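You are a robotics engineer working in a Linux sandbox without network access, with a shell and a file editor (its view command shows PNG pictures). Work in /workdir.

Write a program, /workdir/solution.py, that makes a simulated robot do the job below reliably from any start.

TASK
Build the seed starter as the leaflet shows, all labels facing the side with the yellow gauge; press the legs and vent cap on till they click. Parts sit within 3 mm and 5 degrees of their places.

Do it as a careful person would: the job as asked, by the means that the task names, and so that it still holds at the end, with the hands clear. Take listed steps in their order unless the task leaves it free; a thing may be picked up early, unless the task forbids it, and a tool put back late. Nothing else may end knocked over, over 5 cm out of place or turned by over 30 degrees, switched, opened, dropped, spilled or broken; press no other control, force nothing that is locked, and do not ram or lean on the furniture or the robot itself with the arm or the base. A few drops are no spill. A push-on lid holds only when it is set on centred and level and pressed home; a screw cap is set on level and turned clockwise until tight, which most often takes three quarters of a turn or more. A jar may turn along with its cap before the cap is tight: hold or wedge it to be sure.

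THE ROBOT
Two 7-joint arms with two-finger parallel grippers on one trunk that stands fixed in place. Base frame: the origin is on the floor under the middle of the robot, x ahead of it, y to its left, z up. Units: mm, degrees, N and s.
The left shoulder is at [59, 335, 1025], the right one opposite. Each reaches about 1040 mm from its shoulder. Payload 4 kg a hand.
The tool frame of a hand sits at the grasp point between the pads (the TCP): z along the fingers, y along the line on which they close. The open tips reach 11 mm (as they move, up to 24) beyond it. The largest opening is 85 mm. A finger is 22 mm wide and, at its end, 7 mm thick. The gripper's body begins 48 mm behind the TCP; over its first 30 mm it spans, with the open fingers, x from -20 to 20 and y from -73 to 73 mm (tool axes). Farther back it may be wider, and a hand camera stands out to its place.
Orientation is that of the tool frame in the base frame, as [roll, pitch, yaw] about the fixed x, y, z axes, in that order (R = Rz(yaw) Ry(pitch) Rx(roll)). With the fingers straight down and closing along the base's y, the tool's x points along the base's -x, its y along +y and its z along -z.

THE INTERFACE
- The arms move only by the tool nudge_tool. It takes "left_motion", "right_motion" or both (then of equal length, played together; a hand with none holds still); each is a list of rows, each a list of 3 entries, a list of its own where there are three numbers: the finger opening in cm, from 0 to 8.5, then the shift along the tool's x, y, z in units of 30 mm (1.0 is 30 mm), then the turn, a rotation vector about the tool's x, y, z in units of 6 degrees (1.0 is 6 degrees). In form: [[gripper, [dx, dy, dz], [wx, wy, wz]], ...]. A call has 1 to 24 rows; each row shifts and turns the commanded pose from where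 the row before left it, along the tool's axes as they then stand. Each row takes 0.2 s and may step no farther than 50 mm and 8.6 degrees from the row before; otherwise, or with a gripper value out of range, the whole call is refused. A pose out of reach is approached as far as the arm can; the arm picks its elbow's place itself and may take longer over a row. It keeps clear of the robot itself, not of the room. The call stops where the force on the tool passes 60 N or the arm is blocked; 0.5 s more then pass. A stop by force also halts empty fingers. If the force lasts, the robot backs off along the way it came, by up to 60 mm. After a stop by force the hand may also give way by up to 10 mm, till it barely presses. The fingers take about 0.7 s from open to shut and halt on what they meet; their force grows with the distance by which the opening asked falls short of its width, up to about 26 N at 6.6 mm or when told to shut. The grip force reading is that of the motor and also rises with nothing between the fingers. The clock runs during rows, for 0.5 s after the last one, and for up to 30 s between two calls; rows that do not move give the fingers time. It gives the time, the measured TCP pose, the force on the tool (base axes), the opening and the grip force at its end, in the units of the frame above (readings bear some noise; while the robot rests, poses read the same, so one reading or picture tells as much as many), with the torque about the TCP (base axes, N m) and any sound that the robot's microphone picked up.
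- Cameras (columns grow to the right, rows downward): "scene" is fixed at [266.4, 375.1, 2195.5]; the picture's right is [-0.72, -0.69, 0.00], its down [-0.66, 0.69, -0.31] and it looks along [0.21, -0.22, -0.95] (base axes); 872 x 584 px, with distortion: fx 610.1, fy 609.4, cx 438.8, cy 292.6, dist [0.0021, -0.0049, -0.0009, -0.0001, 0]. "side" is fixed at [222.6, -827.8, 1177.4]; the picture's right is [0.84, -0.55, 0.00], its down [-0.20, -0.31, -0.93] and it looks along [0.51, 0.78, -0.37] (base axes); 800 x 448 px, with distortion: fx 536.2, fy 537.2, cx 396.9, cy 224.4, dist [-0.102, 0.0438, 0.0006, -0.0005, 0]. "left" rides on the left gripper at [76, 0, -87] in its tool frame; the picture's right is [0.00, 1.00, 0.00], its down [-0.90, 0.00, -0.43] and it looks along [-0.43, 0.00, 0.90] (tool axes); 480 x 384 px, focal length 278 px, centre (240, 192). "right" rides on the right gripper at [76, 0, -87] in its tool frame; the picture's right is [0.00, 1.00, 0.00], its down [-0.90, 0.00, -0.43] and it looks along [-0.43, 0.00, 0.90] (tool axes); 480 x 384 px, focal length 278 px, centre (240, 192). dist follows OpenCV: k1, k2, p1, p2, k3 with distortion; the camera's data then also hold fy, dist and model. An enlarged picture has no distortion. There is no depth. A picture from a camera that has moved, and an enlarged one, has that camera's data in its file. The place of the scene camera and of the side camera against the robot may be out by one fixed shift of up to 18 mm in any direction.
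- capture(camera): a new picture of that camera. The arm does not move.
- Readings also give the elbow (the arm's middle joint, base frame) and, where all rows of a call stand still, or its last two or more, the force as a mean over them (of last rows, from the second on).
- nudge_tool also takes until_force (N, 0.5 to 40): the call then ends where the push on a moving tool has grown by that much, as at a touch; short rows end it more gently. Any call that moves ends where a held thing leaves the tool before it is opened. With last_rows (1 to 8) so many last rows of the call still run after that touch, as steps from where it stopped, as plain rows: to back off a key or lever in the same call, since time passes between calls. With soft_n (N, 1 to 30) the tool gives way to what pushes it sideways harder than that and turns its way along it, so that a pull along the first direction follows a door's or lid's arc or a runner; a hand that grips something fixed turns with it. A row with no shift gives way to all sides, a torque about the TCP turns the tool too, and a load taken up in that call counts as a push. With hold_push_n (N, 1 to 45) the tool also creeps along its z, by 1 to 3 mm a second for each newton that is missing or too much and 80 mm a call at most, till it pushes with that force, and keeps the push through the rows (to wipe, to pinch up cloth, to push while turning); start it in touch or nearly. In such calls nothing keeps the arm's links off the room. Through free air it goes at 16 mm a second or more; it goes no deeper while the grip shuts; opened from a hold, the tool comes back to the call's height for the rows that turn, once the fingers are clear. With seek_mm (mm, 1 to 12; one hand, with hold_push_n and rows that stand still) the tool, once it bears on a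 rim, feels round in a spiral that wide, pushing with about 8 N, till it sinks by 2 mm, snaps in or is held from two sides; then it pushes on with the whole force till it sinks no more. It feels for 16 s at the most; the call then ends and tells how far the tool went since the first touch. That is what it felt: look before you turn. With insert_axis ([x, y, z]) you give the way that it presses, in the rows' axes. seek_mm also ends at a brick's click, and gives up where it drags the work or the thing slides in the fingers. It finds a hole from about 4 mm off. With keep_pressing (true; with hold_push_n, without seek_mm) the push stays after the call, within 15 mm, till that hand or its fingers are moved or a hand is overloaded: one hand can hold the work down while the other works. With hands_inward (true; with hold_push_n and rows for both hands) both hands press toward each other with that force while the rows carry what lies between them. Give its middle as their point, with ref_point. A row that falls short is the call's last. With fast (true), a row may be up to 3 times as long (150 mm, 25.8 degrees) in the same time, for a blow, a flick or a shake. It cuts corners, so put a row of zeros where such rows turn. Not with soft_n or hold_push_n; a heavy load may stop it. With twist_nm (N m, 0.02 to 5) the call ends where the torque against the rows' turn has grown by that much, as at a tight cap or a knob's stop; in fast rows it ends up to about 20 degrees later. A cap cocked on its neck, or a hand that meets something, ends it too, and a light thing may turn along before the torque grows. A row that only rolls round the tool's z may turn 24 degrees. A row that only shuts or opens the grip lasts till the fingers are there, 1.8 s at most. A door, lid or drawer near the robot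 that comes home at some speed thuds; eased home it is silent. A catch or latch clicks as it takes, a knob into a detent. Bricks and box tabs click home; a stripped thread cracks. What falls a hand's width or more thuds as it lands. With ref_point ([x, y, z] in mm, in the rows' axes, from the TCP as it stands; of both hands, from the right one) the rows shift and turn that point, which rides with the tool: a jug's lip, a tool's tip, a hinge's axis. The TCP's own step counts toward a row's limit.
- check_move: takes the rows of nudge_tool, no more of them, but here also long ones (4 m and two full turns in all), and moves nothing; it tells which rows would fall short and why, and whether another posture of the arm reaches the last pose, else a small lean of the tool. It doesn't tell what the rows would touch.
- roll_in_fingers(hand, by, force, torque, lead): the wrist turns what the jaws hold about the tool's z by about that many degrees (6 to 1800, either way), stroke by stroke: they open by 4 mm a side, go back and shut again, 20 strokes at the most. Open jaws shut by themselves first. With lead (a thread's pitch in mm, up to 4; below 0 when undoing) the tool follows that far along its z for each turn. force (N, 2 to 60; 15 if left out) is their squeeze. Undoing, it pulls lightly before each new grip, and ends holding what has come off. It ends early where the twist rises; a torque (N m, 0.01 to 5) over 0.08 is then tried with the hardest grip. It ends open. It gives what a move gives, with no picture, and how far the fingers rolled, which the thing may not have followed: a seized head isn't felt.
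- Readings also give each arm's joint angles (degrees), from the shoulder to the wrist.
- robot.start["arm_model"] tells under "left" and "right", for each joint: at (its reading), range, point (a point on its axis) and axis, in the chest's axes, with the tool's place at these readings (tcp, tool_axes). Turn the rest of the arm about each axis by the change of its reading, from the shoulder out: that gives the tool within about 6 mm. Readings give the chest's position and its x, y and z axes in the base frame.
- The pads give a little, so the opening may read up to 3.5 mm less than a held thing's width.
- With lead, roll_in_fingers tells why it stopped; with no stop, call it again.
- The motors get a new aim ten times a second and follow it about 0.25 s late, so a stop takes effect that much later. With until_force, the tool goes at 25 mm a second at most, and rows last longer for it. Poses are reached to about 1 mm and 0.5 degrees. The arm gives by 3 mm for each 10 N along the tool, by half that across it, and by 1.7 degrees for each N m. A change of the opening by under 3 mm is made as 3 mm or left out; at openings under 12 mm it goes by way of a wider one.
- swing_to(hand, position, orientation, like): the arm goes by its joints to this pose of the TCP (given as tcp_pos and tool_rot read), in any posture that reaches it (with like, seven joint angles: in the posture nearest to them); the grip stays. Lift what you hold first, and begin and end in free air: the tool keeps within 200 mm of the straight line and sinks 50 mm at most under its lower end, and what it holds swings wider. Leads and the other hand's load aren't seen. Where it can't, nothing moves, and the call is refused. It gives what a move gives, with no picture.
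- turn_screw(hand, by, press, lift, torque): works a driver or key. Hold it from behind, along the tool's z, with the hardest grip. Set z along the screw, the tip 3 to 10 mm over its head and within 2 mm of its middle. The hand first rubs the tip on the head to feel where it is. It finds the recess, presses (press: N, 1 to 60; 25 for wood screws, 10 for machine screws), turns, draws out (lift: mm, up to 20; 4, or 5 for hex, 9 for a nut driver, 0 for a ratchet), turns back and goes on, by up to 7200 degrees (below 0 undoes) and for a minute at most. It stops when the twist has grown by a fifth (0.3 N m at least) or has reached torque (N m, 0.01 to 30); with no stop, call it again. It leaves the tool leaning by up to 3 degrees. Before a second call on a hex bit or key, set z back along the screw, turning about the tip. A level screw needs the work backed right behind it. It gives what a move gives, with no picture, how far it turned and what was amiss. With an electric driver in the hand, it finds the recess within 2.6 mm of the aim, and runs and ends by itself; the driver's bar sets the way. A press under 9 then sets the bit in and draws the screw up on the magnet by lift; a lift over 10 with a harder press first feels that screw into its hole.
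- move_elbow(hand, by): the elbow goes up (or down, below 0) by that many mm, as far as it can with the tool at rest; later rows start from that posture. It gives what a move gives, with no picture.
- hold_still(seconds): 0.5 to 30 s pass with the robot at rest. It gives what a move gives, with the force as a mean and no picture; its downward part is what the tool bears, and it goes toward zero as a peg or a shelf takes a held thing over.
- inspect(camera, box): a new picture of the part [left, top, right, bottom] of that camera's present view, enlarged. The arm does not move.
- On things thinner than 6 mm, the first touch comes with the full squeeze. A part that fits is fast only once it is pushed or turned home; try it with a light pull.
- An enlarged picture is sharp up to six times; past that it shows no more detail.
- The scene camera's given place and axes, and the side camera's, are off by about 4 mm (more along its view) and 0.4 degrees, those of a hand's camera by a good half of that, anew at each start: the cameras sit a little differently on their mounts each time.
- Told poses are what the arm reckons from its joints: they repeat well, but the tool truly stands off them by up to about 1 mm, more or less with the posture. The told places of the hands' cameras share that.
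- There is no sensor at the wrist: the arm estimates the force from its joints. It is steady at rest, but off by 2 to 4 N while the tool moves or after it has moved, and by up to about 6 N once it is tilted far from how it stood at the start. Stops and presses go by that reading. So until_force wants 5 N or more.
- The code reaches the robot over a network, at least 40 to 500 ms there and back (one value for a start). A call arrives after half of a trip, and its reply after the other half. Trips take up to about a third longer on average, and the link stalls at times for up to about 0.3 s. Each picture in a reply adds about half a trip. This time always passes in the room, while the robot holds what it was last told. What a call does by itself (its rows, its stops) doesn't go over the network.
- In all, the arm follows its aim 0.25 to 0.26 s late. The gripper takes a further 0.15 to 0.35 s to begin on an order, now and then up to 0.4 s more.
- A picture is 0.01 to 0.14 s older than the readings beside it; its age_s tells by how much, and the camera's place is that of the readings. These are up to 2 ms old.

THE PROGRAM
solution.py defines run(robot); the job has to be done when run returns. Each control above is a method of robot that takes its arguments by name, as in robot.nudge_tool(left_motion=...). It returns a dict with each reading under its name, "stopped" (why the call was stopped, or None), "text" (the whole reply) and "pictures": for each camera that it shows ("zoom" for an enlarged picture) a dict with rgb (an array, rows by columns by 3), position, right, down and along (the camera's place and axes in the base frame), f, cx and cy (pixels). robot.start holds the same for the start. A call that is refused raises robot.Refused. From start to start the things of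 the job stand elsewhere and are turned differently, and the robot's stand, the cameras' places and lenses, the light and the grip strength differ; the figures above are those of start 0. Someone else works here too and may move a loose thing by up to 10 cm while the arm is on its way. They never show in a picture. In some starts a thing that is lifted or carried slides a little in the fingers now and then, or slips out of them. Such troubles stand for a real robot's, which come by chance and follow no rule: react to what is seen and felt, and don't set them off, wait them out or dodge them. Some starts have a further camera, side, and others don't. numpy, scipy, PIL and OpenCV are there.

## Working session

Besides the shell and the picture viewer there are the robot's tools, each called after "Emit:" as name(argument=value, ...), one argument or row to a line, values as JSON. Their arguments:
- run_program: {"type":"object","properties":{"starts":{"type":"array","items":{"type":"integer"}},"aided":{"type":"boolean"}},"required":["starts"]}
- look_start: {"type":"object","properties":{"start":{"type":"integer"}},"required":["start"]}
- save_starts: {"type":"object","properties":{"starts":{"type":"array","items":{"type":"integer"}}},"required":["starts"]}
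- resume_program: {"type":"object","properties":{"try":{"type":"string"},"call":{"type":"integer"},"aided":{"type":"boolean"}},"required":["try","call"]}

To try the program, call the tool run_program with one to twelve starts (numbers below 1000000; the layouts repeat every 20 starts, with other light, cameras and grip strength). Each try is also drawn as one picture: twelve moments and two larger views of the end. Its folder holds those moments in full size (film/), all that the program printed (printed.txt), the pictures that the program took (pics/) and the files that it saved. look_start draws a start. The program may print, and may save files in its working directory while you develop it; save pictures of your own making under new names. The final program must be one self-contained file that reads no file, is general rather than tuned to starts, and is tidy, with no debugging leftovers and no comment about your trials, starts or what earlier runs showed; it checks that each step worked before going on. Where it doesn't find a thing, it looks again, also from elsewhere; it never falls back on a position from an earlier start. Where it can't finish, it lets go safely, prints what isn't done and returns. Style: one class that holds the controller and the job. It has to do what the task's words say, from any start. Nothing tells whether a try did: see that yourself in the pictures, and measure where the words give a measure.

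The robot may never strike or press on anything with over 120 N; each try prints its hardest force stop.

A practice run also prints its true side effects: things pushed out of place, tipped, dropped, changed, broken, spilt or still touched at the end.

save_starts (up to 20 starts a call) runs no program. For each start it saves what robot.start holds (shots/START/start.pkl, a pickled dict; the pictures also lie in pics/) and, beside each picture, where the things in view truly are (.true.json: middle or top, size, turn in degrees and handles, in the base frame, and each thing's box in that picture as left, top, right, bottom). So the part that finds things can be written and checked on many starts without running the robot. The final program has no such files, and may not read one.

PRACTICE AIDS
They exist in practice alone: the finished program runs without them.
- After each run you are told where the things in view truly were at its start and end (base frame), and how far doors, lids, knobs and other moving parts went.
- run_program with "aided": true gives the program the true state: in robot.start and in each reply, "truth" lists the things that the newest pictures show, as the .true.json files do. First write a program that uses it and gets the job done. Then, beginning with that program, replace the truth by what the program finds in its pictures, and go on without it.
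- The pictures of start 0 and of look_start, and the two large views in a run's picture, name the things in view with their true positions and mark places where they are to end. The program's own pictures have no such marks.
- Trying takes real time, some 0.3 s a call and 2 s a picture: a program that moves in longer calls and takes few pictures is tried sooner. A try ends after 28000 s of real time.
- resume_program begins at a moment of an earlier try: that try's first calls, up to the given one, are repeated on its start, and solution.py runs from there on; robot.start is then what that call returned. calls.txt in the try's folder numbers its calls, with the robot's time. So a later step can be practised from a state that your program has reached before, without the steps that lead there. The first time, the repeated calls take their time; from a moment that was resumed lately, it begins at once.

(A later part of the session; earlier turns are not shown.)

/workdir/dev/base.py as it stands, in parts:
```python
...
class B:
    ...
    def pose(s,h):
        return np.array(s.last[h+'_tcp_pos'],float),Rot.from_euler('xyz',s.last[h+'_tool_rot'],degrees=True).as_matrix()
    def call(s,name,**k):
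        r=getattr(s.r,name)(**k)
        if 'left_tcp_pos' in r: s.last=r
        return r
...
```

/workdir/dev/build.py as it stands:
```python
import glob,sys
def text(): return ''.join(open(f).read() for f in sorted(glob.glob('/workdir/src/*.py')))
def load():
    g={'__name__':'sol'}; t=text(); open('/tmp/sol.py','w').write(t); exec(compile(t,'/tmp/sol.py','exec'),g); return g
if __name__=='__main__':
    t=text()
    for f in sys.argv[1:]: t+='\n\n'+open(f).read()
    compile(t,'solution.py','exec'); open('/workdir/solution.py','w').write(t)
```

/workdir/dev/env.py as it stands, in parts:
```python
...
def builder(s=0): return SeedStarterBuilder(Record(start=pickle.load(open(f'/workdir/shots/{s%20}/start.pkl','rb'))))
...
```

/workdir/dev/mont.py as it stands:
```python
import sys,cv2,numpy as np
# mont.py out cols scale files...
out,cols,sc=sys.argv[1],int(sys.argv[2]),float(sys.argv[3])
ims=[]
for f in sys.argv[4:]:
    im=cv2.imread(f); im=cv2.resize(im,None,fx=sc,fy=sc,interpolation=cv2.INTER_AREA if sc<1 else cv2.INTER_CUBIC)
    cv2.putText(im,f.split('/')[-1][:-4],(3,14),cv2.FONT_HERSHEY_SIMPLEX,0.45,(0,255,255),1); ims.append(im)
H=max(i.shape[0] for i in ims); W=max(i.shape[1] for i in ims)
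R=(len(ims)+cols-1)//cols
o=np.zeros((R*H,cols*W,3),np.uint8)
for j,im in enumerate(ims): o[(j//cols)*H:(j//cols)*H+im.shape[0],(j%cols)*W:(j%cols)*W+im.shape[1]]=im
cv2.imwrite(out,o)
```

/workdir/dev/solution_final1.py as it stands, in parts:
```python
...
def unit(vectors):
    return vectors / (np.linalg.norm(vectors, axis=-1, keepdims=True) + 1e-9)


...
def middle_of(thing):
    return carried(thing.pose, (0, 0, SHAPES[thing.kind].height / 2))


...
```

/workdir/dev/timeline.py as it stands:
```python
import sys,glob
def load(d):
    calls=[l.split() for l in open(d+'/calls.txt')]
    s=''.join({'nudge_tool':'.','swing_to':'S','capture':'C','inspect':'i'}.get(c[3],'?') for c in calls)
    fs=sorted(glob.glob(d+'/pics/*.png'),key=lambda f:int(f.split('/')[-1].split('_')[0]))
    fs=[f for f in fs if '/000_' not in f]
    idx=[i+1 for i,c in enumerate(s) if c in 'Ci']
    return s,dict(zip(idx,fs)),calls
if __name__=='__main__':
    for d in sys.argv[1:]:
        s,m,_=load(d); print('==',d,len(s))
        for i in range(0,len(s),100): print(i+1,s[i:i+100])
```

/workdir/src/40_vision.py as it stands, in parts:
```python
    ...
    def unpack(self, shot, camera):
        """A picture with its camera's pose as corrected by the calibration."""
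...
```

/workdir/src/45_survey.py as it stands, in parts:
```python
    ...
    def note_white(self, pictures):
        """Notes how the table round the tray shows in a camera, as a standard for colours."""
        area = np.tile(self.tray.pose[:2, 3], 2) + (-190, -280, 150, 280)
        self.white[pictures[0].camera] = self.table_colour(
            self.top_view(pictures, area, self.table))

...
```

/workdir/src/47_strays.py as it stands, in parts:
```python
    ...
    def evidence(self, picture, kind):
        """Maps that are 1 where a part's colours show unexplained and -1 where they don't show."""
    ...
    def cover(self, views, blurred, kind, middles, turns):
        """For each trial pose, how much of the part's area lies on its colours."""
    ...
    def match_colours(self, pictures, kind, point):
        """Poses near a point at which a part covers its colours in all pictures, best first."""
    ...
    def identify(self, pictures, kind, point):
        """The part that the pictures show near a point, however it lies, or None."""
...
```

View /tmp/a.png

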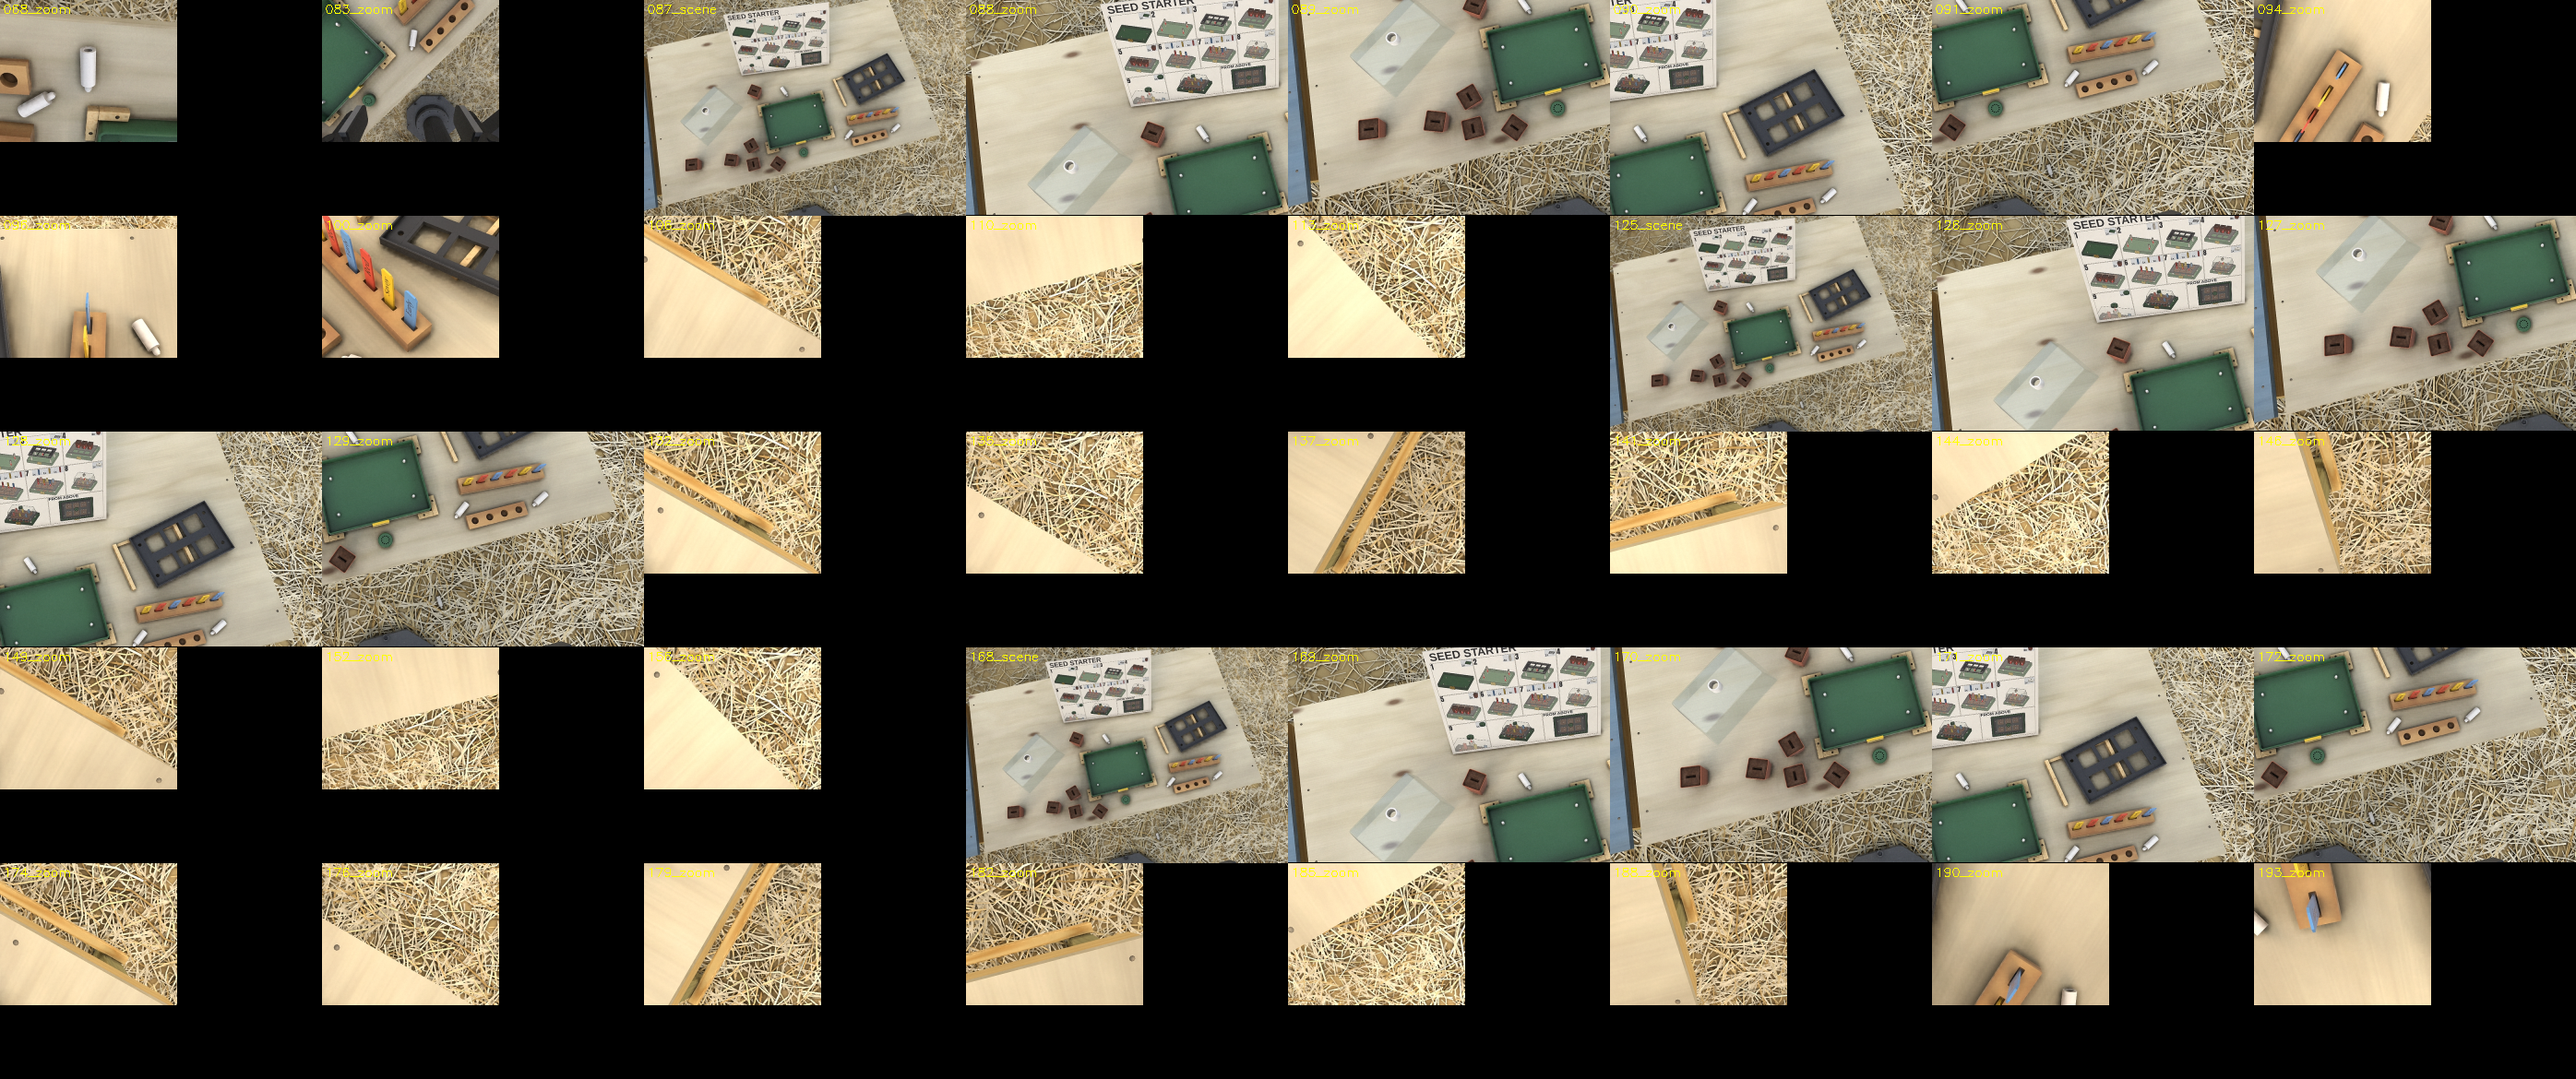

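```bash
cd /workdir && sed -n 48,64p runs/031_start74/calls.txt | tr '\n' ';'; echo; cat dev/hook.py; cat dev/mkresume.py; cat dev/ev.sh
```

```text
48 125.4 s nudge_tool;49 126.5 s nudge_tool;50 126.8 s inspect;51 128.2 s nudge_tool;52 129.9 s nudge_tool;53 131.8 s nudge_tool;54 134.1 s nudge_tool;55 135.7 s nudge_tool;56 137.3 s nudge_tool;57 138.2 s nudge_tool;58 139.6 s nudge_tool;59 141.9 s nudge_tool;60 148.5 s nudge_tool;61 151.5 s nudge_tool;62 151.9 s inspect;63 154.2 s nudge_tool;64 160.7 s swing_to;
# ---- development hook: logging and overlays
import pickle, time as _time
np.set_printoptions(suppress=True, precision=2, linewidth=200)
_LOG = open('log.txt', 'w'); _B = SeedStarterBuilder; _N = Record(calls=0, pics=0, fits=0, depth=0, truth=None, quiet=False)
def log(*a): print('  ' * _N.depth + ' '.join(str(x) for x in a), file=_LOG, flush=True)
def P(T): return '[%.1f %.1f %.1f | yaw %.1f tilt %.1f]' % (*T[:3, 3], azimuth(T[:3, 2]) if 45 < tilt_of(T) < 135 else azimuth(T[:3, 0]), tilt_of(T))
def _s(v):
    if isinstance(v, np.ndarray) and v.shape == (4, 4): return P(v)
    if isinstance(v, Record):
        if hasattr(v, 'grasp'): return 'plan(%s cost %.1f lean %s w %s play %s drop %s%s)' % (v.hand, v.cost, v.grasp.lean, v.grasp.width, v.play, v.drop, ' ASIDE' * v.aside)
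        if hasattr(v, 'kind') and hasattr(v, 'seat'): return v.kind + P(v.seat)
        if hasattr(v, 'kind') and hasattr(v, 'pose'): return v.kind + P(v.pose)
        return 'rec'
    if isinstance(v, (list, tuple)): return '(%s)' % ','.join(_s(x) for x in v) if len(v) < 4 else '<%d>' % len(v)
    if isinstance(v, float): return '%.2f' % v
    return str(v)[:60]
def _wrap(name):
    f = getattr(_B, name, None)
    if not f: return
    def g(self, *a, **k):
        log('>', name, *[_s(x) for x in a], '@%d t=%.0f' % (_N.calls, self.readings['time_s'])); _N.depth += 1
        try: r = f(self, *a, **k)
        finally: _N.depth -= 1
        if r is not None: log('<', name, _s(r))
        return r
    setattr(_B, name, g)
for _n in "find_tray survey read_rack install pick hand_over lower_load press check_seat feel_down check_load recover set_down examine identify tap unload look_round tick_off".split(): _wrap(_n)
class _Count:
    def __init__(s, r): s._r = r; s.start = r.start; s.Refused = r.Refused
    def __getattr__(s, n):
        f = getattr(s._r, n)
        def g(**k):
            _N.calls += 1
            try: r = f(**k)
            except s._r.Refused as e: log('REFUSED', n, e); raise
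            if r.get('stopped') and 'as much as was asked' not in r['stopped']: log('STOP', r['stopped'][:150])
            if r.get('heard'): log('HEARD', r['heard'], '@%d' % _N.calls)
            if r.get('truth') and n in ('capture', 'inspect'): _N.truth = r['truth']
            for l in r['text'].split('\n'):
                if 'reach' in l or 'slid' in l or 'slip' in l: log('NOTE', l[:200])
            return r
        return g
_fit = _B.fit
def _fit2(self, pictures, kind, guess, spread, pivot=None, screens=()):
    pose, score = _fit(self, pictures, kind, guess, spread, pivot, screens)
    pic = pictures[0]
    if pic.camera != 'scene' and not _N.quiet:
        _N.fits += 1; im = np.ascontiguousarray(pic.rgb[:, :, ::-1].clip(0, 255).astype(np.uint8))
        for T, c in ((guess, (255, 0, 255)), (pose, (0, 255, 255))):
            for u in self.project(pic, carried(T, self.outline(pic, kind, T, screens)[0]))[0]: cv2.circle(im, (int(u[0] * 16), int(u[1] * 16)), 12, c, -1, cv2.LINE_AA, 4)
        name = 'f%03d' % _N.fits; cv2.putText(im, '%s %.2f' % (kind, score), (150, 14), 0, .45, (0, 255, 255)); cv2.imwrite(name + '.jpg', im)
        pickle.dump(dict(pic={**vars(pic), 'rgb': pic.rgb.clip(0, 255).round().astype(np.uint8)}, kind=kind, guess=guess, spread=spread, pivot=pivot, screens=list(screens), pose=pose), open(name + '.pkl', 'wb'))
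        pv = upright(carried(guess, (0, 0, SHAPES[kind].height / 2))) if pivot is None else pivot
        d = inverse(pv) @ pose @ inverse(guess) @ pv
        log(name, kind, '%.2f' % score, P(pose), 'd', d[:3, 3].round(1), turn_of(d).round(1))
    return pose, score
_B.fit = _fit2
_init = _B.__init__
def _init2(self, robot): _init(self, _Count(robot))
_B.__init__ = _init2
def dump(b):
    for t in b.things: log('   ', t.kind, P(t.pose), 'mid', middle_of(t).round(1), 'loose' if t.loose else 'fixed', round(getattr(t, 'score', 0), 2))
_req = _B.require
def _req2(ok, what):
    if not ok: log('FAIL', what)
    _req(ok, what)
_B.require = staticmethod(_req2)
_inst = _B.install
def _inst2(self, *a):
    pickle.dump({k: v for k, v in vars(self).items() if k not in ('robot', 'readings', 'lens')}, open('state%d.pkl' % _N.calls, 'wb'))
    try: _inst(self, *a)
    except RuntimeError as e: log('GAVE UP', a[0].kind, e); raise
_B.install = _inst2
_fd = _B.feel_down
def _fd2(self, hand, goal, *a, **k):
    m0 = self.tool(hand); r = _fd(self, hand, goal, *a, **k); m = self.tool(hand)
    log('  miss before', (m0 - goal)[:2, 3], 'after', (m - goal)[:2, 3], 'rot', turn_of(m @ inverse(goal)), 'F', self.force(hand), 'w', self.opening(hand))
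    return r
_B.feel_down = _fd2
_pr = _B.press
def _pr2(self, hand, *a):
    m0 = self.tool(hand); r = _pr(self, hand, *a); m = self.tool(hand)
    log('  pressed', (m - m0)[:3, 3], 'rot', turn_of(m @ inverse(m0)), 'F', self.force(hand), 'w', self.opening(hand)); return r
_B.press = _pr2
_th = _B.take_hold
def _th2(self, hand, *a):
    try: _th(self, hand, *a)
    finally: log('  held w', self.opening(hand), 'F', self.force(hand))
_B.take_hold = _th2
_sv = _B.survey
def _sv2(self, *a):
    r = _sv(self, *a); dump(self); return r
_B.survey = _sv2
_id = _B.identify
def _id2(self, pictures, kind, point):
    pickle.dump(dict(state={k: v for k, v in vars(self).items() if k not in ('robot', 'readings', 'lens')}, kind=kind, point=point,
                     pics=[{**vars(p), 'rgb': p.rgb.clip(0, 255).round().astype(np.uint8)} for p in pictures]), open('id%d.pkl' % _N.calls, 'wb'))
    _N.quiet = True
    try: r = _id(self, pictures, kind, point)
    finally: _N.quiet = False
    ims = []
    for pic in pictures:
        im = np.ascontiguousarray(pic.rgb[:, :, ::-1].clip(0, 255).astype(np.uint8)); ims.append(im)
        if r:
            for u in self.project(pic, carried(r.pose, self.outline(pic, kind, r.pose)[0]))[0]: cv2.circle(im, (int(u[0] * 16), int(u[1] * 16)), 12, (255, 255, 0), -1, cv2.LINE_AA, 4)
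    cv2.imwrite('id%d.jpg' % _N.calls, np.hstack(ims)); log('IDENT', kind, '@%d' % _N.calls, r and (P(r.pose), round(r.score, 2)))
    return r
_B.identify = _id2
_cal = _B.calibrate
def _cal2(self):
    _cal(self); log('CAL table %.2f' % self.table, P(self.tray.pose), [(h, self.camera_error[h][:3, 3].round(1), turn_of(self.camera_error[h]).round(2)) for h in HANDS])
_B.calibrate = _cal2
import traceback
_run = run
def run(robot):
    try: _run(robot)
    except Exception: log(traceback.format_exc()); print(traceback.format_exc()[-300:])
    log('calls', _N.calls)
_gl = _B.glide
def _gl2(self, hand, *st, **k):
    r = _gl(self, hand, *st, **k)
    if not r: log('GLIDE', hand, 'to', P(st[-1]), 'at', P(self.tool(hand)), 'F', self.force(hand), 'j', self.readings[hand + '_joint angles'], self.readings['text'].split('\n')[0][:150])
    return r
_B.glide = _gl2
_hd = _B.holds
def _hd2(self, hand):
    r = _hd(self, hand)
    if not r: log('  not held: w', self.opening(hand))
    return r
_B.holds = _hd2
_tg = _B.tangled
def _tg2(self, hand):
    r = _tg(self, hand)
    if r: log('TANGLED', hand, self.readings[hand + '_joint angles'])
    return r
_B.tangled = _tg2
# mkresume.py try call [extra.py]: solution.py that goes on from the state saved at that call
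import sys,base64,pickle,subprocess,zlib
tr,call=sys.argv[1],sys.argv[2]
blob=base64.b64encode(zlib.compress(open(f'/workdir/runs/{tr}/state{call}.pkl','rb').read())).decode()
extra=open(sys.argv[3]).read() if len(sys.argv)>3 else 'def _go(b): _B.prepare = lambda s: None; b.build()\n'
open('/tmp/res.py','w').write(f'''
import base64, zlib
_STATE = pickle.loads(zlib.decompress(base64.b64decode("{blob}")))
{extra}
def _run(robot):
    b = object.__new__(_B); vars(b).update(_STATE); b.robot = _Count(robot); _N.calls = {call}
    b.readings = b.robot.hold_still(seconds=0.5)
    for k, v in _DEFAULTS().items():
        if not hasattr(b, k): setattr(b, k, v)
    b.lens = {{hand: b.capture(hand) for hand in HANDS}}
    _go(b)
def _DEFAULTS(): return dict(steps=[], tried=[])
''')
subprocess.run(['python','/workdir/dev/build.py','/workdir/dev/hook.py','/tmp/res.py'],check=True)
#!/bin/bash
# ev.sh RUNNO : events of all starts of a batch
for d in /workdir/runs/$1_*; do echo "== $(basename $d) clicks $(grep -c HEARD.*snap $d/log.txt) $(grep -o 'CAL table [0-9.]*' $d/log.txt)"; grep -E "FAIL|GLIDE|TANGLED|HEARD|STOP|GAVE|REFUSED|Trace|IDENT|> tap|ASIDE|> unload" $d/log.txt | grep -v "snap\|> pick" | sed 's/^ *//' | cut -c1-${2:-130}; done
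```

```bash
cd /workdir && python dev/mont.py /tmp/a.png 2 1 runs/031_start74/pics/068_zoom.png runs/031_start74/pics/083_zoom.png; cat runs/031_start74/pics/068_zoom.json
```

```text
(no output)
```

View /tmp/a.png

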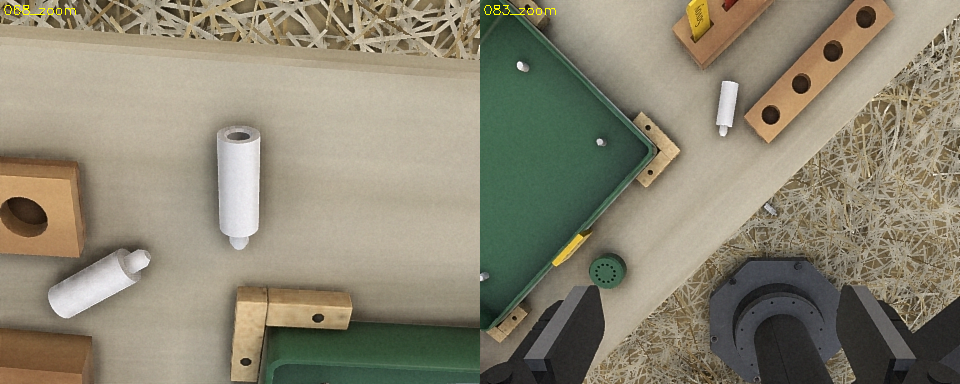

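```bash
cd /workdir && cat > solution.py <<'E'
def run(robot):
    print(robot.start["text"][:900])
E
```

```text
(no output)
```

Emit:
resume_program(
  try="031_start74",
  call=55,
)

```text
start 74: the program ran to its end; ended at 136 s after 0 calls; force stops 0; side effects: starter leg1 is still touched; picture: runs/032_start74/film.png
truly, at the start (base frame, mm): pot deck middle [773.0, -480.0, 760.0], turned -77.0 degrees; sown pot middle [580.0, 378.0, 770.0], turned 83.0 degrees; sown pot middle [497.0, 33.0, 770.0], turned 42.0 degrees; sown pot middle [520.0, 132.0, 770.0], turned -179.0 degrees; sown pot middle [598.0, 126.0, 770.0], turned -162.0 degrees; sown pot middle [559.0, 218.0, 770.0], turned -110.0 degrees; sown pot middle [833.0, 66.0, 770.0], turned -125.0 degrees; red pot label middle [603.0, -438.0, 786.0], turned -93.0 degrees; yellow pot label middle [610.0, -324.0, 786.0], turned -93.0 degrees; blue pot label middle [605.0, -400.0, 786.0], turned -93.0 degrees; red pot label middle [608.0, -362.0, 786.0], turned -93.0 degrees; yellow pot label middle [601.0, -476.0, 786.0], turned -93.0 degrees; blue pot label middle [599.0, -513.0, 786.0], turned -93.0 degrees; humidity dome middle [779.0, 275.0, 794.0], turned -53.0 degrees; deck leg middle [813.0, -63.0, 748.0], turned -160.0 degrees; deck leg middle [500.0, -236.0, 748.0], turned 4.0 degrees
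truly, at the end (base frame, mm): pot deck middle [773.0, -480.0, 760.0], turned -77.0 degrees; sown pot middle [580.0, 378.0, 770.0], turned 83.0 degrees; sown pot middle [497.0, 33.0, 770.0], turned 42.0 degrees; sown pot middle [520.0, 132.0, 770.0], turned -179.0 degrees; sown pot middle [598.0, 126.0, 770.0], turned -162.0 degrees; sown pot middle [559.0, 218.0, 770.0], turned -110.0 degrees; sown pot middle [833.0, 66.0, 770.0], turned -125.0 degrees; red pot label middle [603.0, -438.0, 786.0], turned -93.0 degrees; yellow pot label middle [610.0, -324.0, 786.0], turned -93.0 degrees; blue pot label middle [605.0, -400.0, 786.0], turned -93.0 degrees; red pot label middle [608.0, -362.0, 786.0], turned -93.0 degrees; yellow pot label middle [601.0, -476.0, 786.0], turned -93.0 degrees; blue pot label middle [599.0, -513.0, 786.0], turned -93.0 degrees; humidity dome middle [779.0, 275.0, 794.0], turned -53.0 degrees; deck leg middle [813.0, -63.0, 748.0], turned -160.0 degrees; deck leg middle [500.0, -237.0, 748.0], turned 98.0 degrees
time_s: 135.7
left_tcp_pos: [478.9, -238.9, 768.7]
left_tool_rot: [180.0, 14.9, -175.8]
left_ft_force: [-0.2, 1.2, -0.3]
left_mean force: [-0.26, 1.29, -0.32]
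left_wrist_torque: [-0.19, -0.21, 0.0]
left_grip_width: 15.6
left_grip_force: 31.7
left_joint angles: [43.1, 74.9, -54.8, 48.3, 69.8, 75.5, 89.9]
left_elbow: [361.1, 59.0, 1139.0]
right_tcp_pos: [150.1, -660.3, 1049.7]
right_tool_rot: [179.9, 0.0, -59.8]
right_ft_force: [1.4, 0.7, -1.1]
right_mean force: [1.32, 0.72, -1.0]
right_wrist_torque: [-0.06, 0.16, -0.05]
right_grip_width: 85.2
right_grip_force: 0.1
right_joint angles: [-76.4, 5.4, -1.7, 100.2, 0.3, 74.3, 14.9]
right_elbow: [64.2, -369.2, 1443.9]
left joints allow a turn about the tool's z of: [80.0, -310.0]
chest position: [0.0, -0.0, 1024.7]
chest axes: [[1.0, 0.0, 0.0], [0.0, 1.0, 0.0], [0.0, 0.0, 1.0]]
```

Emit:
resume_program(
  try="031_start74",
  call=56,
)

```text
start 74: the program ran to its end; ended at 137 s after 0 calls; force stops 0; side effects: starter leg1 is still touched; picture: runs/033_start74/film.png
truly, at the start (base frame, mm): pot deck middle [773.0, -480.0, 760.0], turned -77.0 degrees; sown pot middle [580.0, 378.0, 770.0], turned 83.0 degrees; sown pot middle [497.0, 33.0, 770.0], turned 42.0 degrees; sown pot middle [520.0, 132.0, 770.0], turned -179.0 degrees; sown pot middle [598.0, 126.0, 770.0], turned -162.0 degrees; sown pot middle [559.0, 218.0, 770.0], turned -110.0 degrees; sown pot middle [833.0, 66.0, 770.0], turned -125.0 degrees; red pot label middle [603.0, -438.0, 786.0], turned -93.0 degrees; yellow pot label middle [610.0, -324.0, 786.0], turned -93.0 degrees; blue pot label middle [605.0, -400.0, 786.0], turned -93.0 degrees; red pot label middle [608.0, -362.0, 786.0], turned -93.0 degrees; yellow pot label middle [601.0, -476.0, 786.0], turned -93.0 degrees; blue pot label middle [599.0, -513.0, 786.0], turned -93.0 degrees; humidity dome middle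 [779.0, 275.0, 794.0], turned -53.0 degrees; deck leg middle [813.0, -63.0, 748.0], turned -160.0 degrees; deck leg middle [500.0, -236.0, 748.0], turned 4.0 degrees
truly, at the end (base frame, mm): pot deck middle [773.0, -480.0, 760.0], turned -77.0 degrees; sown pot middle [580.0, 378.0, 770.0], turned 83.0 degrees; sown pot middle [497.0, 33.0, 770.0], turned 42.0 degrees; sown pot middle [520.0, 132.0, 770.0], turned -179.0 degrees; sown pot middle [598.0, 126.0, 770.0], turned -162.0 degrees; sown pot middle [559.0, 218.0, 770.0], turned -110.0 degrees; sown pot middle [833.0, 66.0, 770.0], turned -125.0 degrees; red pot label middle [603.0, -438.0, 786.0], turned -93.0 degrees; yellow pot label middle [610.0, -324.0, 786.0], turned -93.0 degrees; blue pot label middle [605.0, -400.0, 786.0], turned -93.0 degrees; red pot label middle [608.0, -362.0, 786.0], turned -93.0 degrees; yellow pot label middle [601.0, -476.0, 786.0], turned -93.0 degrees; blue pot label middle [599.0, -513.0, 786.0], turned -93.0 degrees; humidity dome middle [779.0, 275.0, 794.0], turned -53.0 degrees; deck leg middle [813.0, -63.0, 748.0], turned -160.0 degrees; deck leg middle [500.0, -236.0, 775.0], turned 36.0 degrees
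time_s: 137.1
left_tcp_pos: [478.6, -238.6, 796.2]
left_tool_rot: [179.9, 14.5, -175.9]
left_ft_force: [-1.4, -0.2, -1.2]
left_wrist_torque: [0.16, -0.31, 0.05]
left_grip_width: 15.6
left_grip_force: 31.6
left_joint angles: [43.2, 73.0, -55.3, 47.0, 68.1, 77.8, 91.8]
left_elbow: [358.0, 60.9, 1153.0]
right_tcp_pos: [150.1, -660.1, 1049.6]
right_tool_rot: [179.9, 0.0, -59.8]
right_ft_force: [1.3, 0.8, -0.9]
right_wrist_torque: [-0.07, 0.14, -0.05]
right_grip_width: 85.2
right_grip_force: 0.2
right_joint angles: [-76.4, 5.4, -1.7, 100.2, 0.3, 74.3, 14.9]
right_elbow: [64.0, -369.0, 1444.0]
left joints allow a turn about the tool's z of: [80.0, -300.0]
chest position: [0.0, -0.0, 1024.7]
chest axes: [[1.0, 0.0, 0.0], [0.0, 1.0, 0.0], [0.0, 0.0, 1.0]]
```

```bash
cd /workdir && cp dev/solution_final1.py solution.py; grep -h -B14 -A6 "FAIL lifting" runs/029_*/log.txt | grep -E "> pick|HEARD|FAIL|held" | sed 's/^ *//' | cut -c1-150 | head -60
```

```text
> pick pot[434.7 469.5 740.0 | yaw 42.7 tilt 0.1] plan(left cost 1.6 lean 0 w 50 play 16 drop 0) [480.8 180.6 744.2 | yaw -0.2 tilt 0.0] @283 t=651
held w 49.5 F [ 0.6 -0.3  1.6]
STOP stopped in row 4 (left hand): the held thing left the tool; the commanded pose is now the measured one
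FAIL lifting the pot
> pick pot[600.3 665.2 740.3 | yaw 86.7 tilt 0.3] plan(left cost 1.6 lean 0 w 50 play 16 drop 0) [580.4 59.5 744.3 | yaw -0.4 tilt 0.0] @367 t=779
held w 49.5 F [-0.7  1.   0.7]
STOP stopped in row 2 (left hand): the held thing left the tool; the commanded pose is now the measured one
FAIL lifting the pot
> pick red label[495.3 -185.1 746.5 | yaw -0.1 tilt 0.0] plan(left cost 0.4 lean 0 w 2.2 play 16 drop 0) [602.3 130.0 772.5 | yaw 0.4 tilt 0.0] @427 t
held w 2.0 F [-0.4 -1.3  0.7]
STOP stopped in row 5 (left hand): the held thing left the tool; the commanded pose is now the measured one
FAIL lifting the red label
> pick yellow label[675.1 -124.8 745.9 | yaw -2.6 tilt 0.0] plan(left cost 1.8 lean 38 w 2.2 play 16 drop 0) [751.8 66.7 771.9 | yaw -0.2 tilt 0.0] @4
held w 1.9 F [2.  0.7 0.9]
STOP stopped in row 2 (left hand): the held thing left the tool; the commanded pose is now the measured one
FAIL lifting the yellow label
```

```bash
cd /workdir && cat > solution.py <<'E'
def run(robot):
    print("\n".join(l for l in robot.start["text"].split("\n") if not l.startswith(("right", "chest"))))
E
```

```text
(no output)
```

Emit:
resume_program(
  try="031_start74",
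  call=57,
)

```text
start 74: the program ran to its end; ended at 138 s after 0 calls; force stops 0; side effects: starter leg1 is still touched; picture: runs/034_start74/film.png
truly, at the start (base frame, mm): pot deck middle [773.0, -480.0, 760.0], turned -77.0 degrees; sown pot middle [580.0, 378.0, 770.0], turned 83.0 degrees; sown pot middle [497.0, 33.0, 770.0], turned 42.0 degrees; sown pot middle [520.0, 132.0, 770.0], turned -179.0 degrees; sown pot middle [598.0, 126.0, 770.0], turned -162.0 degrees; sown pot middle [559.0, 218.0, 770.0], turned -110.0 degrees; sown pot middle [833.0, 66.0, 770.0], turned -125.0 degrees; red pot label middle [603.0, -438.0, 786.0], turned -93.0 degrees; yellow pot label middle [610.0, -324.0, 786.0], turned -93.0 degrees; blue pot label middle [605.0, -400.0, 786.0], turned -93.0 degrees; red pot label middle [608.0, -362.0, 786.0], turned -93.0 degrees; yellow pot label middle [601.0, -476.0, 786.0], turned -93.0 degrees; blue pot label middle [599.0, -513.0, 786.0], turned -93.0 degrees; humidity dome middle [779.0, 275.0, 794.0], turned -53.0 degrees; deck leg middle [813.0, -63.0, 748.0], turned -160.0 degrees; deck leg middle [500.0, -236.0, 748.0], turned 4.0 degrees
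truly, at the end (base frame, mm): pot deck middle [773.0, -480.0, 760.0], turned -77.0 degrees; sown pot middle [580.0, 378.0, 770.0], turned 83.0 degrees; sown pot middle [497.0, 33.0, 770.0], turned 42.0 degrees; sown pot middle [520.0, 132.0, 770.0], turned -179.0 degrees; sown pot middle [598.0, 126.0, 770.0], turned -162.0 degrees; sown pot middle [559.0, 218.0, 770.0], turned -110.0 degrees; sown pot middle [833.0, 66.0, 770.0], turned -125.0 degrees; red pot label middle [603.0, -438.0, 786.0], turned -93.0 degrees; yellow pot label middle [610.0, -324.0, 786.0], turned -93.0 degrees; blue pot label middle [605.0, -400.0, 786.0], turned -93.0 degrees; red pot label middle [608.0, -362.0, 786.0], turned -93.0 degrees; yellow pot label middle [601.0, -476.0, 786.0], turned -93.0 degrees; blue pot label middle [599.0, -513.0, 786.0], turned -93.0 degrees; humidity dome middle [779.0, 275.0, 794.0], turned -53.0 degrees; deck leg middle [813.0, -63.0, 748.0], turned -160.0 degrees; deck leg middle [500.0, -236.0, 775.0], turned 37.0 degrees
time_s: 138.2
left_tcp_pos: [478.7, -238.6, 796.2]
left_tool_rot: [179.9, 14.5, -175.9]
left_ft_force: [-1.3, -0.2, -1.2]
left_mean force: [-1.33, -0.18, -1.24]
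left_wrist_torque: [0.16, -0.31, 0.04]
left_grip_width: 15.6
left_grip_force: 31.7
left_joint angles: [43.2, 73.0, -55.3, 47.0, 68.1, 77.8, 91.8]
left_elbow: [358.1, 61.0, 1153.0]
left joints allow a turn about the tool's z of: [80.0, -300.0]
```

```bash
cd /workdir && cp dev/solution_final1.py solution.py; ls runs/*/log.txt | wc -l; grep -h -A1 "held thing left" runs/0[12]*/log.txt | grep FAIL | sed 's/^ *//' | sort | uniq -c | sort -rn
```

```text
76
      3 FAIL carrying the leg
      2 FAIL carrying the pot
      1 FAIL lifting the yellow label
      1 FAIL lifting the red label
      1 FAIL carrying the yellow label
      1 FAIL carrying the red label
```

```bash
cd /workdir && cat > solution.py <<'E'
def run(robot):
    print("\n".join(l for l in robot.start["text"].split("\n") if not l.startswith(("right", "chest"))))
    robot.hold_still(seconds=4)
E
```

```text
(no output)
```

Emit:
resume_program(
  try="031_start74",
  call=58,
)

```text
start 74: the program ran to its end; ended at 145 s after 1 calls; force stops 0; side effects: none; picture: runs/035_start74/film.png
truly, at the start (base frame, mm): pot deck middle [773.0, -480.0, 760.0], turned -77.0 degrees; sown pot middle [580.0, 378.0, 770.0], turned 83.0 degrees; sown pot middle [497.0, 33.0, 770.0], turned 42.0 degrees; sown pot middle [520.0, 132.0, 770.0], turned -179.0 degrees; sown pot middle [598.0, 126.0, 770.0], turned -162.0 degrees; sown pot middle [559.0, 218.0, 770.0], turned -110.0 degrees; sown pot middle [833.0, 66.0, 770.0], turned -125.0 degrees; red pot label middle [603.0, -438.0, 786.0], turned -93.0 degrees; yellow pot label middle [610.0, -324.0, 786.0], turned -93.0 degrees; blue pot label middle [605.0, -400.0, 786.0], turned -93.0 degrees; red pot label middle [608.0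, -362.0, 786.0], turned -93.0 degrees; yellow pot label middle [601.0, -476.0, 786.0], turned -93.0 degrees; blue pot label middle [599.0, -513.0, 786.0], turned -93.0 degrees; humidity dome middle [779.0, 275.0, 794.0], turned -53.0 degrees; deck leg middle [813.0, -63.0, 748.0], turned -160.0 degrees; deck leg middle [500.0, -236.0, 748.0], turned 4.0 degrees
truly, at the end (base frame, mm): pot deck middle [773.0, -480.0, 760.0], turned -77.0 degrees; sown pot middle [580.0, 378.0, 770.0], turned 83.0 degrees; sown pot middle [497.0, 33.0, 770.0], turned 42.0 degrees; sown pot middle [520.0, 132.0, 770.0], turned -179.0 degrees; sown pot middle [598.0, 126.0, 770.0], turned -162.0 degrees; sown pot middle [559.0, 218.0, 770.0], turned -110.0 degrees; sown pot middle [833.0, 66.0, 770.0], turned -125.0 degrees; red pot label middle [603.0, -438.0, 786.0], turned -93.0 degrees; yellow pot label middle [610.0, -324.0, 786.0], turned -93.0 degrees; blue pot label middle [605.0, -400.0, 786.0], turned -93.0 degrees; red pot label middle [608.0, -362.0, 786.0], turned -93.0 degrees; yellow pot label middle [601.0, -476.0, 786.0], turned -93.0 degrees; blue pot label middle [599.0, -513.0, 786.0], turned -93.0 degrees; humidity dome middle [779.0, 275.0, 794.0], turned -53.0 degrees; deck leg middle [813.0, -63.0, 748.0], turned -160.0 degrees; deck leg middle [471.0, -244.0, 748.0], turned -77.0 degrees
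time_s: 140.1
left_tcp_pos: [478.7, -238.6, 796.2]
left_tool_rot: [179.9, 14.5, -175.9]
left_ft_force: [-1.4, -0.2, -1.2]
left_mean force: [-1.36, -0.2, -1.15]
left_wrist_torque: [0.15, -0.32, 0.04]
left_grip_width: 21.6
left_grip_force: 0.0
left_joint angles: [43.2, 72.9, -55.3, 47.0, 68.1, 77.8, 91.8]
left_elbow: [358.1, 61.0, 1153.0]
left joints allow a turn about the tool's z of: [80.0, -300.0]
```

```bash
cd /workdir && cp dev/solution_final1.py solution.py; for f in $(grep -l "FAIL lifting" runs/0[12]*/log.txt); do echo "== $f"; grep -B2 -A1 "FAIL lifting" $f | grep -v "^--" | sed 's/^ *//' | cut -c1-110 | grep -v "GLIDE\|recover" ; done | head -70
```

```text
== runs/014_start6/log.txt
held w 2.0 F [ 2.2 -2.1 -0.3]
STOP stopped in row 6 (right hand): the held thing left the tool; the commanded pose is now the measured one
FAIL lifting the yellow label
== runs/015_start3/log.txt
held w 2.0 F [-0.9  0.  -0.2]
STOP stopped in row 5 (left hand): the held thing left the tool; the commanded pose is now the measured one
FAIL lifting the red label
== runs/020_start9/log.txt
STOP stopped in row 5 (right hand): the held thing left the tool; the commanded pose is now the measured one
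FAIL lifting the red label
== runs/029_start42/log.txt
STOP stopped in row 4 (left hand): the held thing left the tool; the commanded pose is now the measured one
FAIL lifting the pot
== runs/029_start44/log.txt
STOP stopped in row 2 (left hand): the held thing left the tool; the commanded pose is now the measured one
FAIL lifting the pot
== runs/029_start48/log.txt
STOP stopped in row 5 (left hand): the held thing left the tool; the commanded pose is now the measured one
FAIL lifting the red label
== runs/029_start59/log.txt
STOP stopped in row 2 (left hand): the held thing left the tool; the commanded pose is now the measured one
FAIL lifting the yellow label
```

```bash
cd /workdir
cat dev/env.py; ls runs/*/id*.pkl | wc -l; ls runs/029_start54/state*.pkl | head -3; grep -h IDENT runs/02[0-9]*/log.txt | sed 's/^ *//' | awk '{k=$2; s=$NF; print k, s}' | sort | uniq -c | awk '{printf "%s:%s(%s) ", $2,$3,$1}'; nproc
```

```text
import sys,time,json,pickle,glob,os; sys.path.insert(0,'/workdir/dev'); import build
G=build.load(); globals().update({k:v for k,v in G.items() if k!='__name__'})
np.set_printoptions(suppress=True,precision=2,linewidth=200)
def builder(s=0): return SeedStarterBuilder(Record(start=pickle.load(open(f'/workdir/shots/{s%20}/start.pkl','rb'))))
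def loadfit(f):
    d=pickle.load(open(f,'rb')); p=Record(**d['pic']); p.rgb=p.rgb.astype(np.float32); d['pic']=p; return Record(**d)
def P(T): return '[%.1f %.1f %.1f | yaw %.1f tilt %.1f]' % (*T[:3, 3], azimuth(T[:3, 2]) if 45 < tilt_of(T) < 135 else azimuth(T[:3, 0]), tilt_of(T))
def back(pic,uv,z):
    r=pic.pose[:3,:3]@np.r_[(np.array(uv,float)-pic.centre)/pic.focal,1]; o=pic.pose[:3,3]; return o+r*(z-o[2])/r[2]
def overlay(b,pic,kind,poses,screens=(),sc=1):
    im=np.ascontiguousarray(pic.rgb[:,:,::-1].clip(0,255).astype(np.uint8)); im=cv2.resize(im,None,fx=sc,fy=sc,interpolation=cv2.INTER_CUBIC)
    for T,c in zip(poses,((0,255,255),(255,0,255),(0,255,0))):
        for u in b.project(pic,carried(T,b.outline(pic,kind,T,screens)[0]))[0]:
            u=(u+.5)*sc-.5; cv2.circle(im,(int(u[0]*16),int(u[1]*16)),12,c,-1,cv2.LINE_AA,4)
    return im
75
runs/029_start54/state124.pkl
runs/029_start54/state163.pkl
runs/029_start54/state220.pkl
deck:0.8)(1) leg:0.76)(1) leg:0.89)(1) leg:0.94)(1) leg:0.98)(1) leg:0.99)(2) leg:1.0)(4) pot:0.75)(1) pot:0.79)(1) pot:0.85)(2) pot:0.87)(2) pot:0.88)(1) pot:0.92)(1) pot:0.93)(1) pot:0.94)(1) pot:0.95)(1) pot:0.99)(1) red:0.84)(1) red:0.93)(1) red:0.96)(1) red:0.97)(1) red:0.98)(1) red:0.99)(3) red:1.0)(16) red:None(1) red:np.float64(0.58))(1) red:np.float64(0.77))(1) red:np.float64(0.96))(2) yellow:0.98)(1) yellow:None(1) 2
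```

```bash
cd /workdir && cat > dev/t_phantom.py <<'E'
# merits and scores of real finds (id*.pkl) and of the looks at straw in 031_start74
from env import *
from timeline import load
def with_state(state):
    b=builder(); vars(b).update(state); b.chance=np.random.default_rng(0); return b
def real():
    for f in sorted(glob.glob('/workdir/runs/02[0-9]*/id*.pkl')):
        d=pickle.load(open(f,'rb'))
        pics=[Record(**p) for p in d['pics']]
        for p in pics: p.rgb=p.rgb.astype(np.float32)
        yield f.split('runs/')[1],with_state(d['state']),pics,d['kind'],d['point']
def shot(f):
    j=json.load(open(f[:-3]+'json')); j['rgb']=cv2.imread(f)[:,:,::-1]; return j
def straw():
    s,m,_=load('/workdir/runs/031_start74')
    st=pickle.load(open(sorted(glob.glob('/workdir/runs/029_start54/state*.pkl'),key=lambda f:int(f.split('state')[1][:-4]))[0],'rb'))
    b=with_state(st); b.things=[t for t in b.things if t.kind!='leg']
    def pic(k,cam):
        p=b.unpack(shot(m[k]),'scene'); p.pose=p.told.copy(); p.camera=cam; return p
    ks=sorted(m)
    b.note_white([pic(k,'left') for k in ks[1:6]]); b.note_white([pic(k,'right') for k in ks[6:11]])
    for trip in ((71,73,76),(81,84,87),(104,106,108),(111,114,116),(118,121,124),(141,143,145),(148,151,153)):
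        cam='right'
        pics=[pic(k,cam) for k in trip]
        A=np.zeros((3,3)); v=np.zeros(3)
        for p in pics:
            r=unit(p.pose[:3,:3]@np.r_[(np.array([240,192])-p.centre)/p.focal,1]); M=np.eye(3)-np.outer(r,r); A+=M; v+=M@p.pose[:3,3]
        pt=np.linalg.solve(A,v); pt[2]=740
        yield 'straw%d'%trip[0],b,pics,'leg',pt
if __name__=='__main__':
    for gen in (straw,real):
        for name,b,pics,kind,pt in gen():
            if kind=='dome' or (gen is real and kind!='leg' and sys.argv[1:]==['leg']): continue
            merit,_=b.match_colours(pics,kind,pt); t=b.identify(pics,kind,pt)
            out='%s %s at %s merit %.2f'%(name,kind,pt.round(),merit)
            if t:
                views=[b.evidence(p,kind) for p in pics]
                c=b.cover(views,[v.maps for v in views],kind,middle_of(t)[None],Rotation.from_matrix(t.pose[None,:3,:3]))[0]
                out+=' score %.2f cover %.2f z %.0f'%(t.score,c,middle_of(t)[2])
            print(out,flush=True)
E
cd dev && timeout 570 python t_phantom.py leg
```

```text
straw71 leg at [ 599. -517.  740.] merit 0.32 score 0.75 cover 0.63 z 747
straw81 leg at [ 638. -704.  740.] merit 0.49
straw104 leg at [ 668. -728.  740.] merit 0.21
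straw111 leg at [ 607. -729.  740.] merit 0.43
straw118 leg at [ 638. -703.  740.] merit 0.29 score 0.52 cover 0.14 z 773
straw141 leg at [ 668. -729.  740.] merit 0.08
straw148 leg at [ 607. -728.  740.] merit 0.19
020_start13/id105.pkl leg at [558. -83. 741.] merit 1.06 score 1.00 cover 1.00 z 750
020_start16/id200.pkl leg at [715.  33. 743.] merit 1.11 score 1.00 cover 1.12 z 753
020_start28/id209.pkl leg at [553. -77. 740.] merit 0.84 score 0.98 cover 0.84 z 748
020_start3/id110.pkl leg at [502. -38. 740.] merit 1.04 score 0.99 cover 1.01 z 750
020_start3/id65.pkl leg at [654.   3. 743.] merit 0.55 score 0.76 cover 0.55 z 769
020_start9/id68.pkl leg at [503. -72. 743.] merit 1.09 score 0.94 cover 1.03 z 752
029_start41/id160.pkl leg at [634.   6. 743.] merit 1.12 score 1.00 cover 1.12 z 753
029_start48/id161.pkl leg at [523.   3. 744.] merit 1.10 score 1.00 cover 1.07 z 754
029_start57/id199.pkl leg at [507.  94. 744.] merit 1.11 score 0.99 cover 1.08 z 753
029_start59/id200.pkl leg at [690. 145. 743.] merit 0.53 score 0.88 cover 0.51 z 769
```

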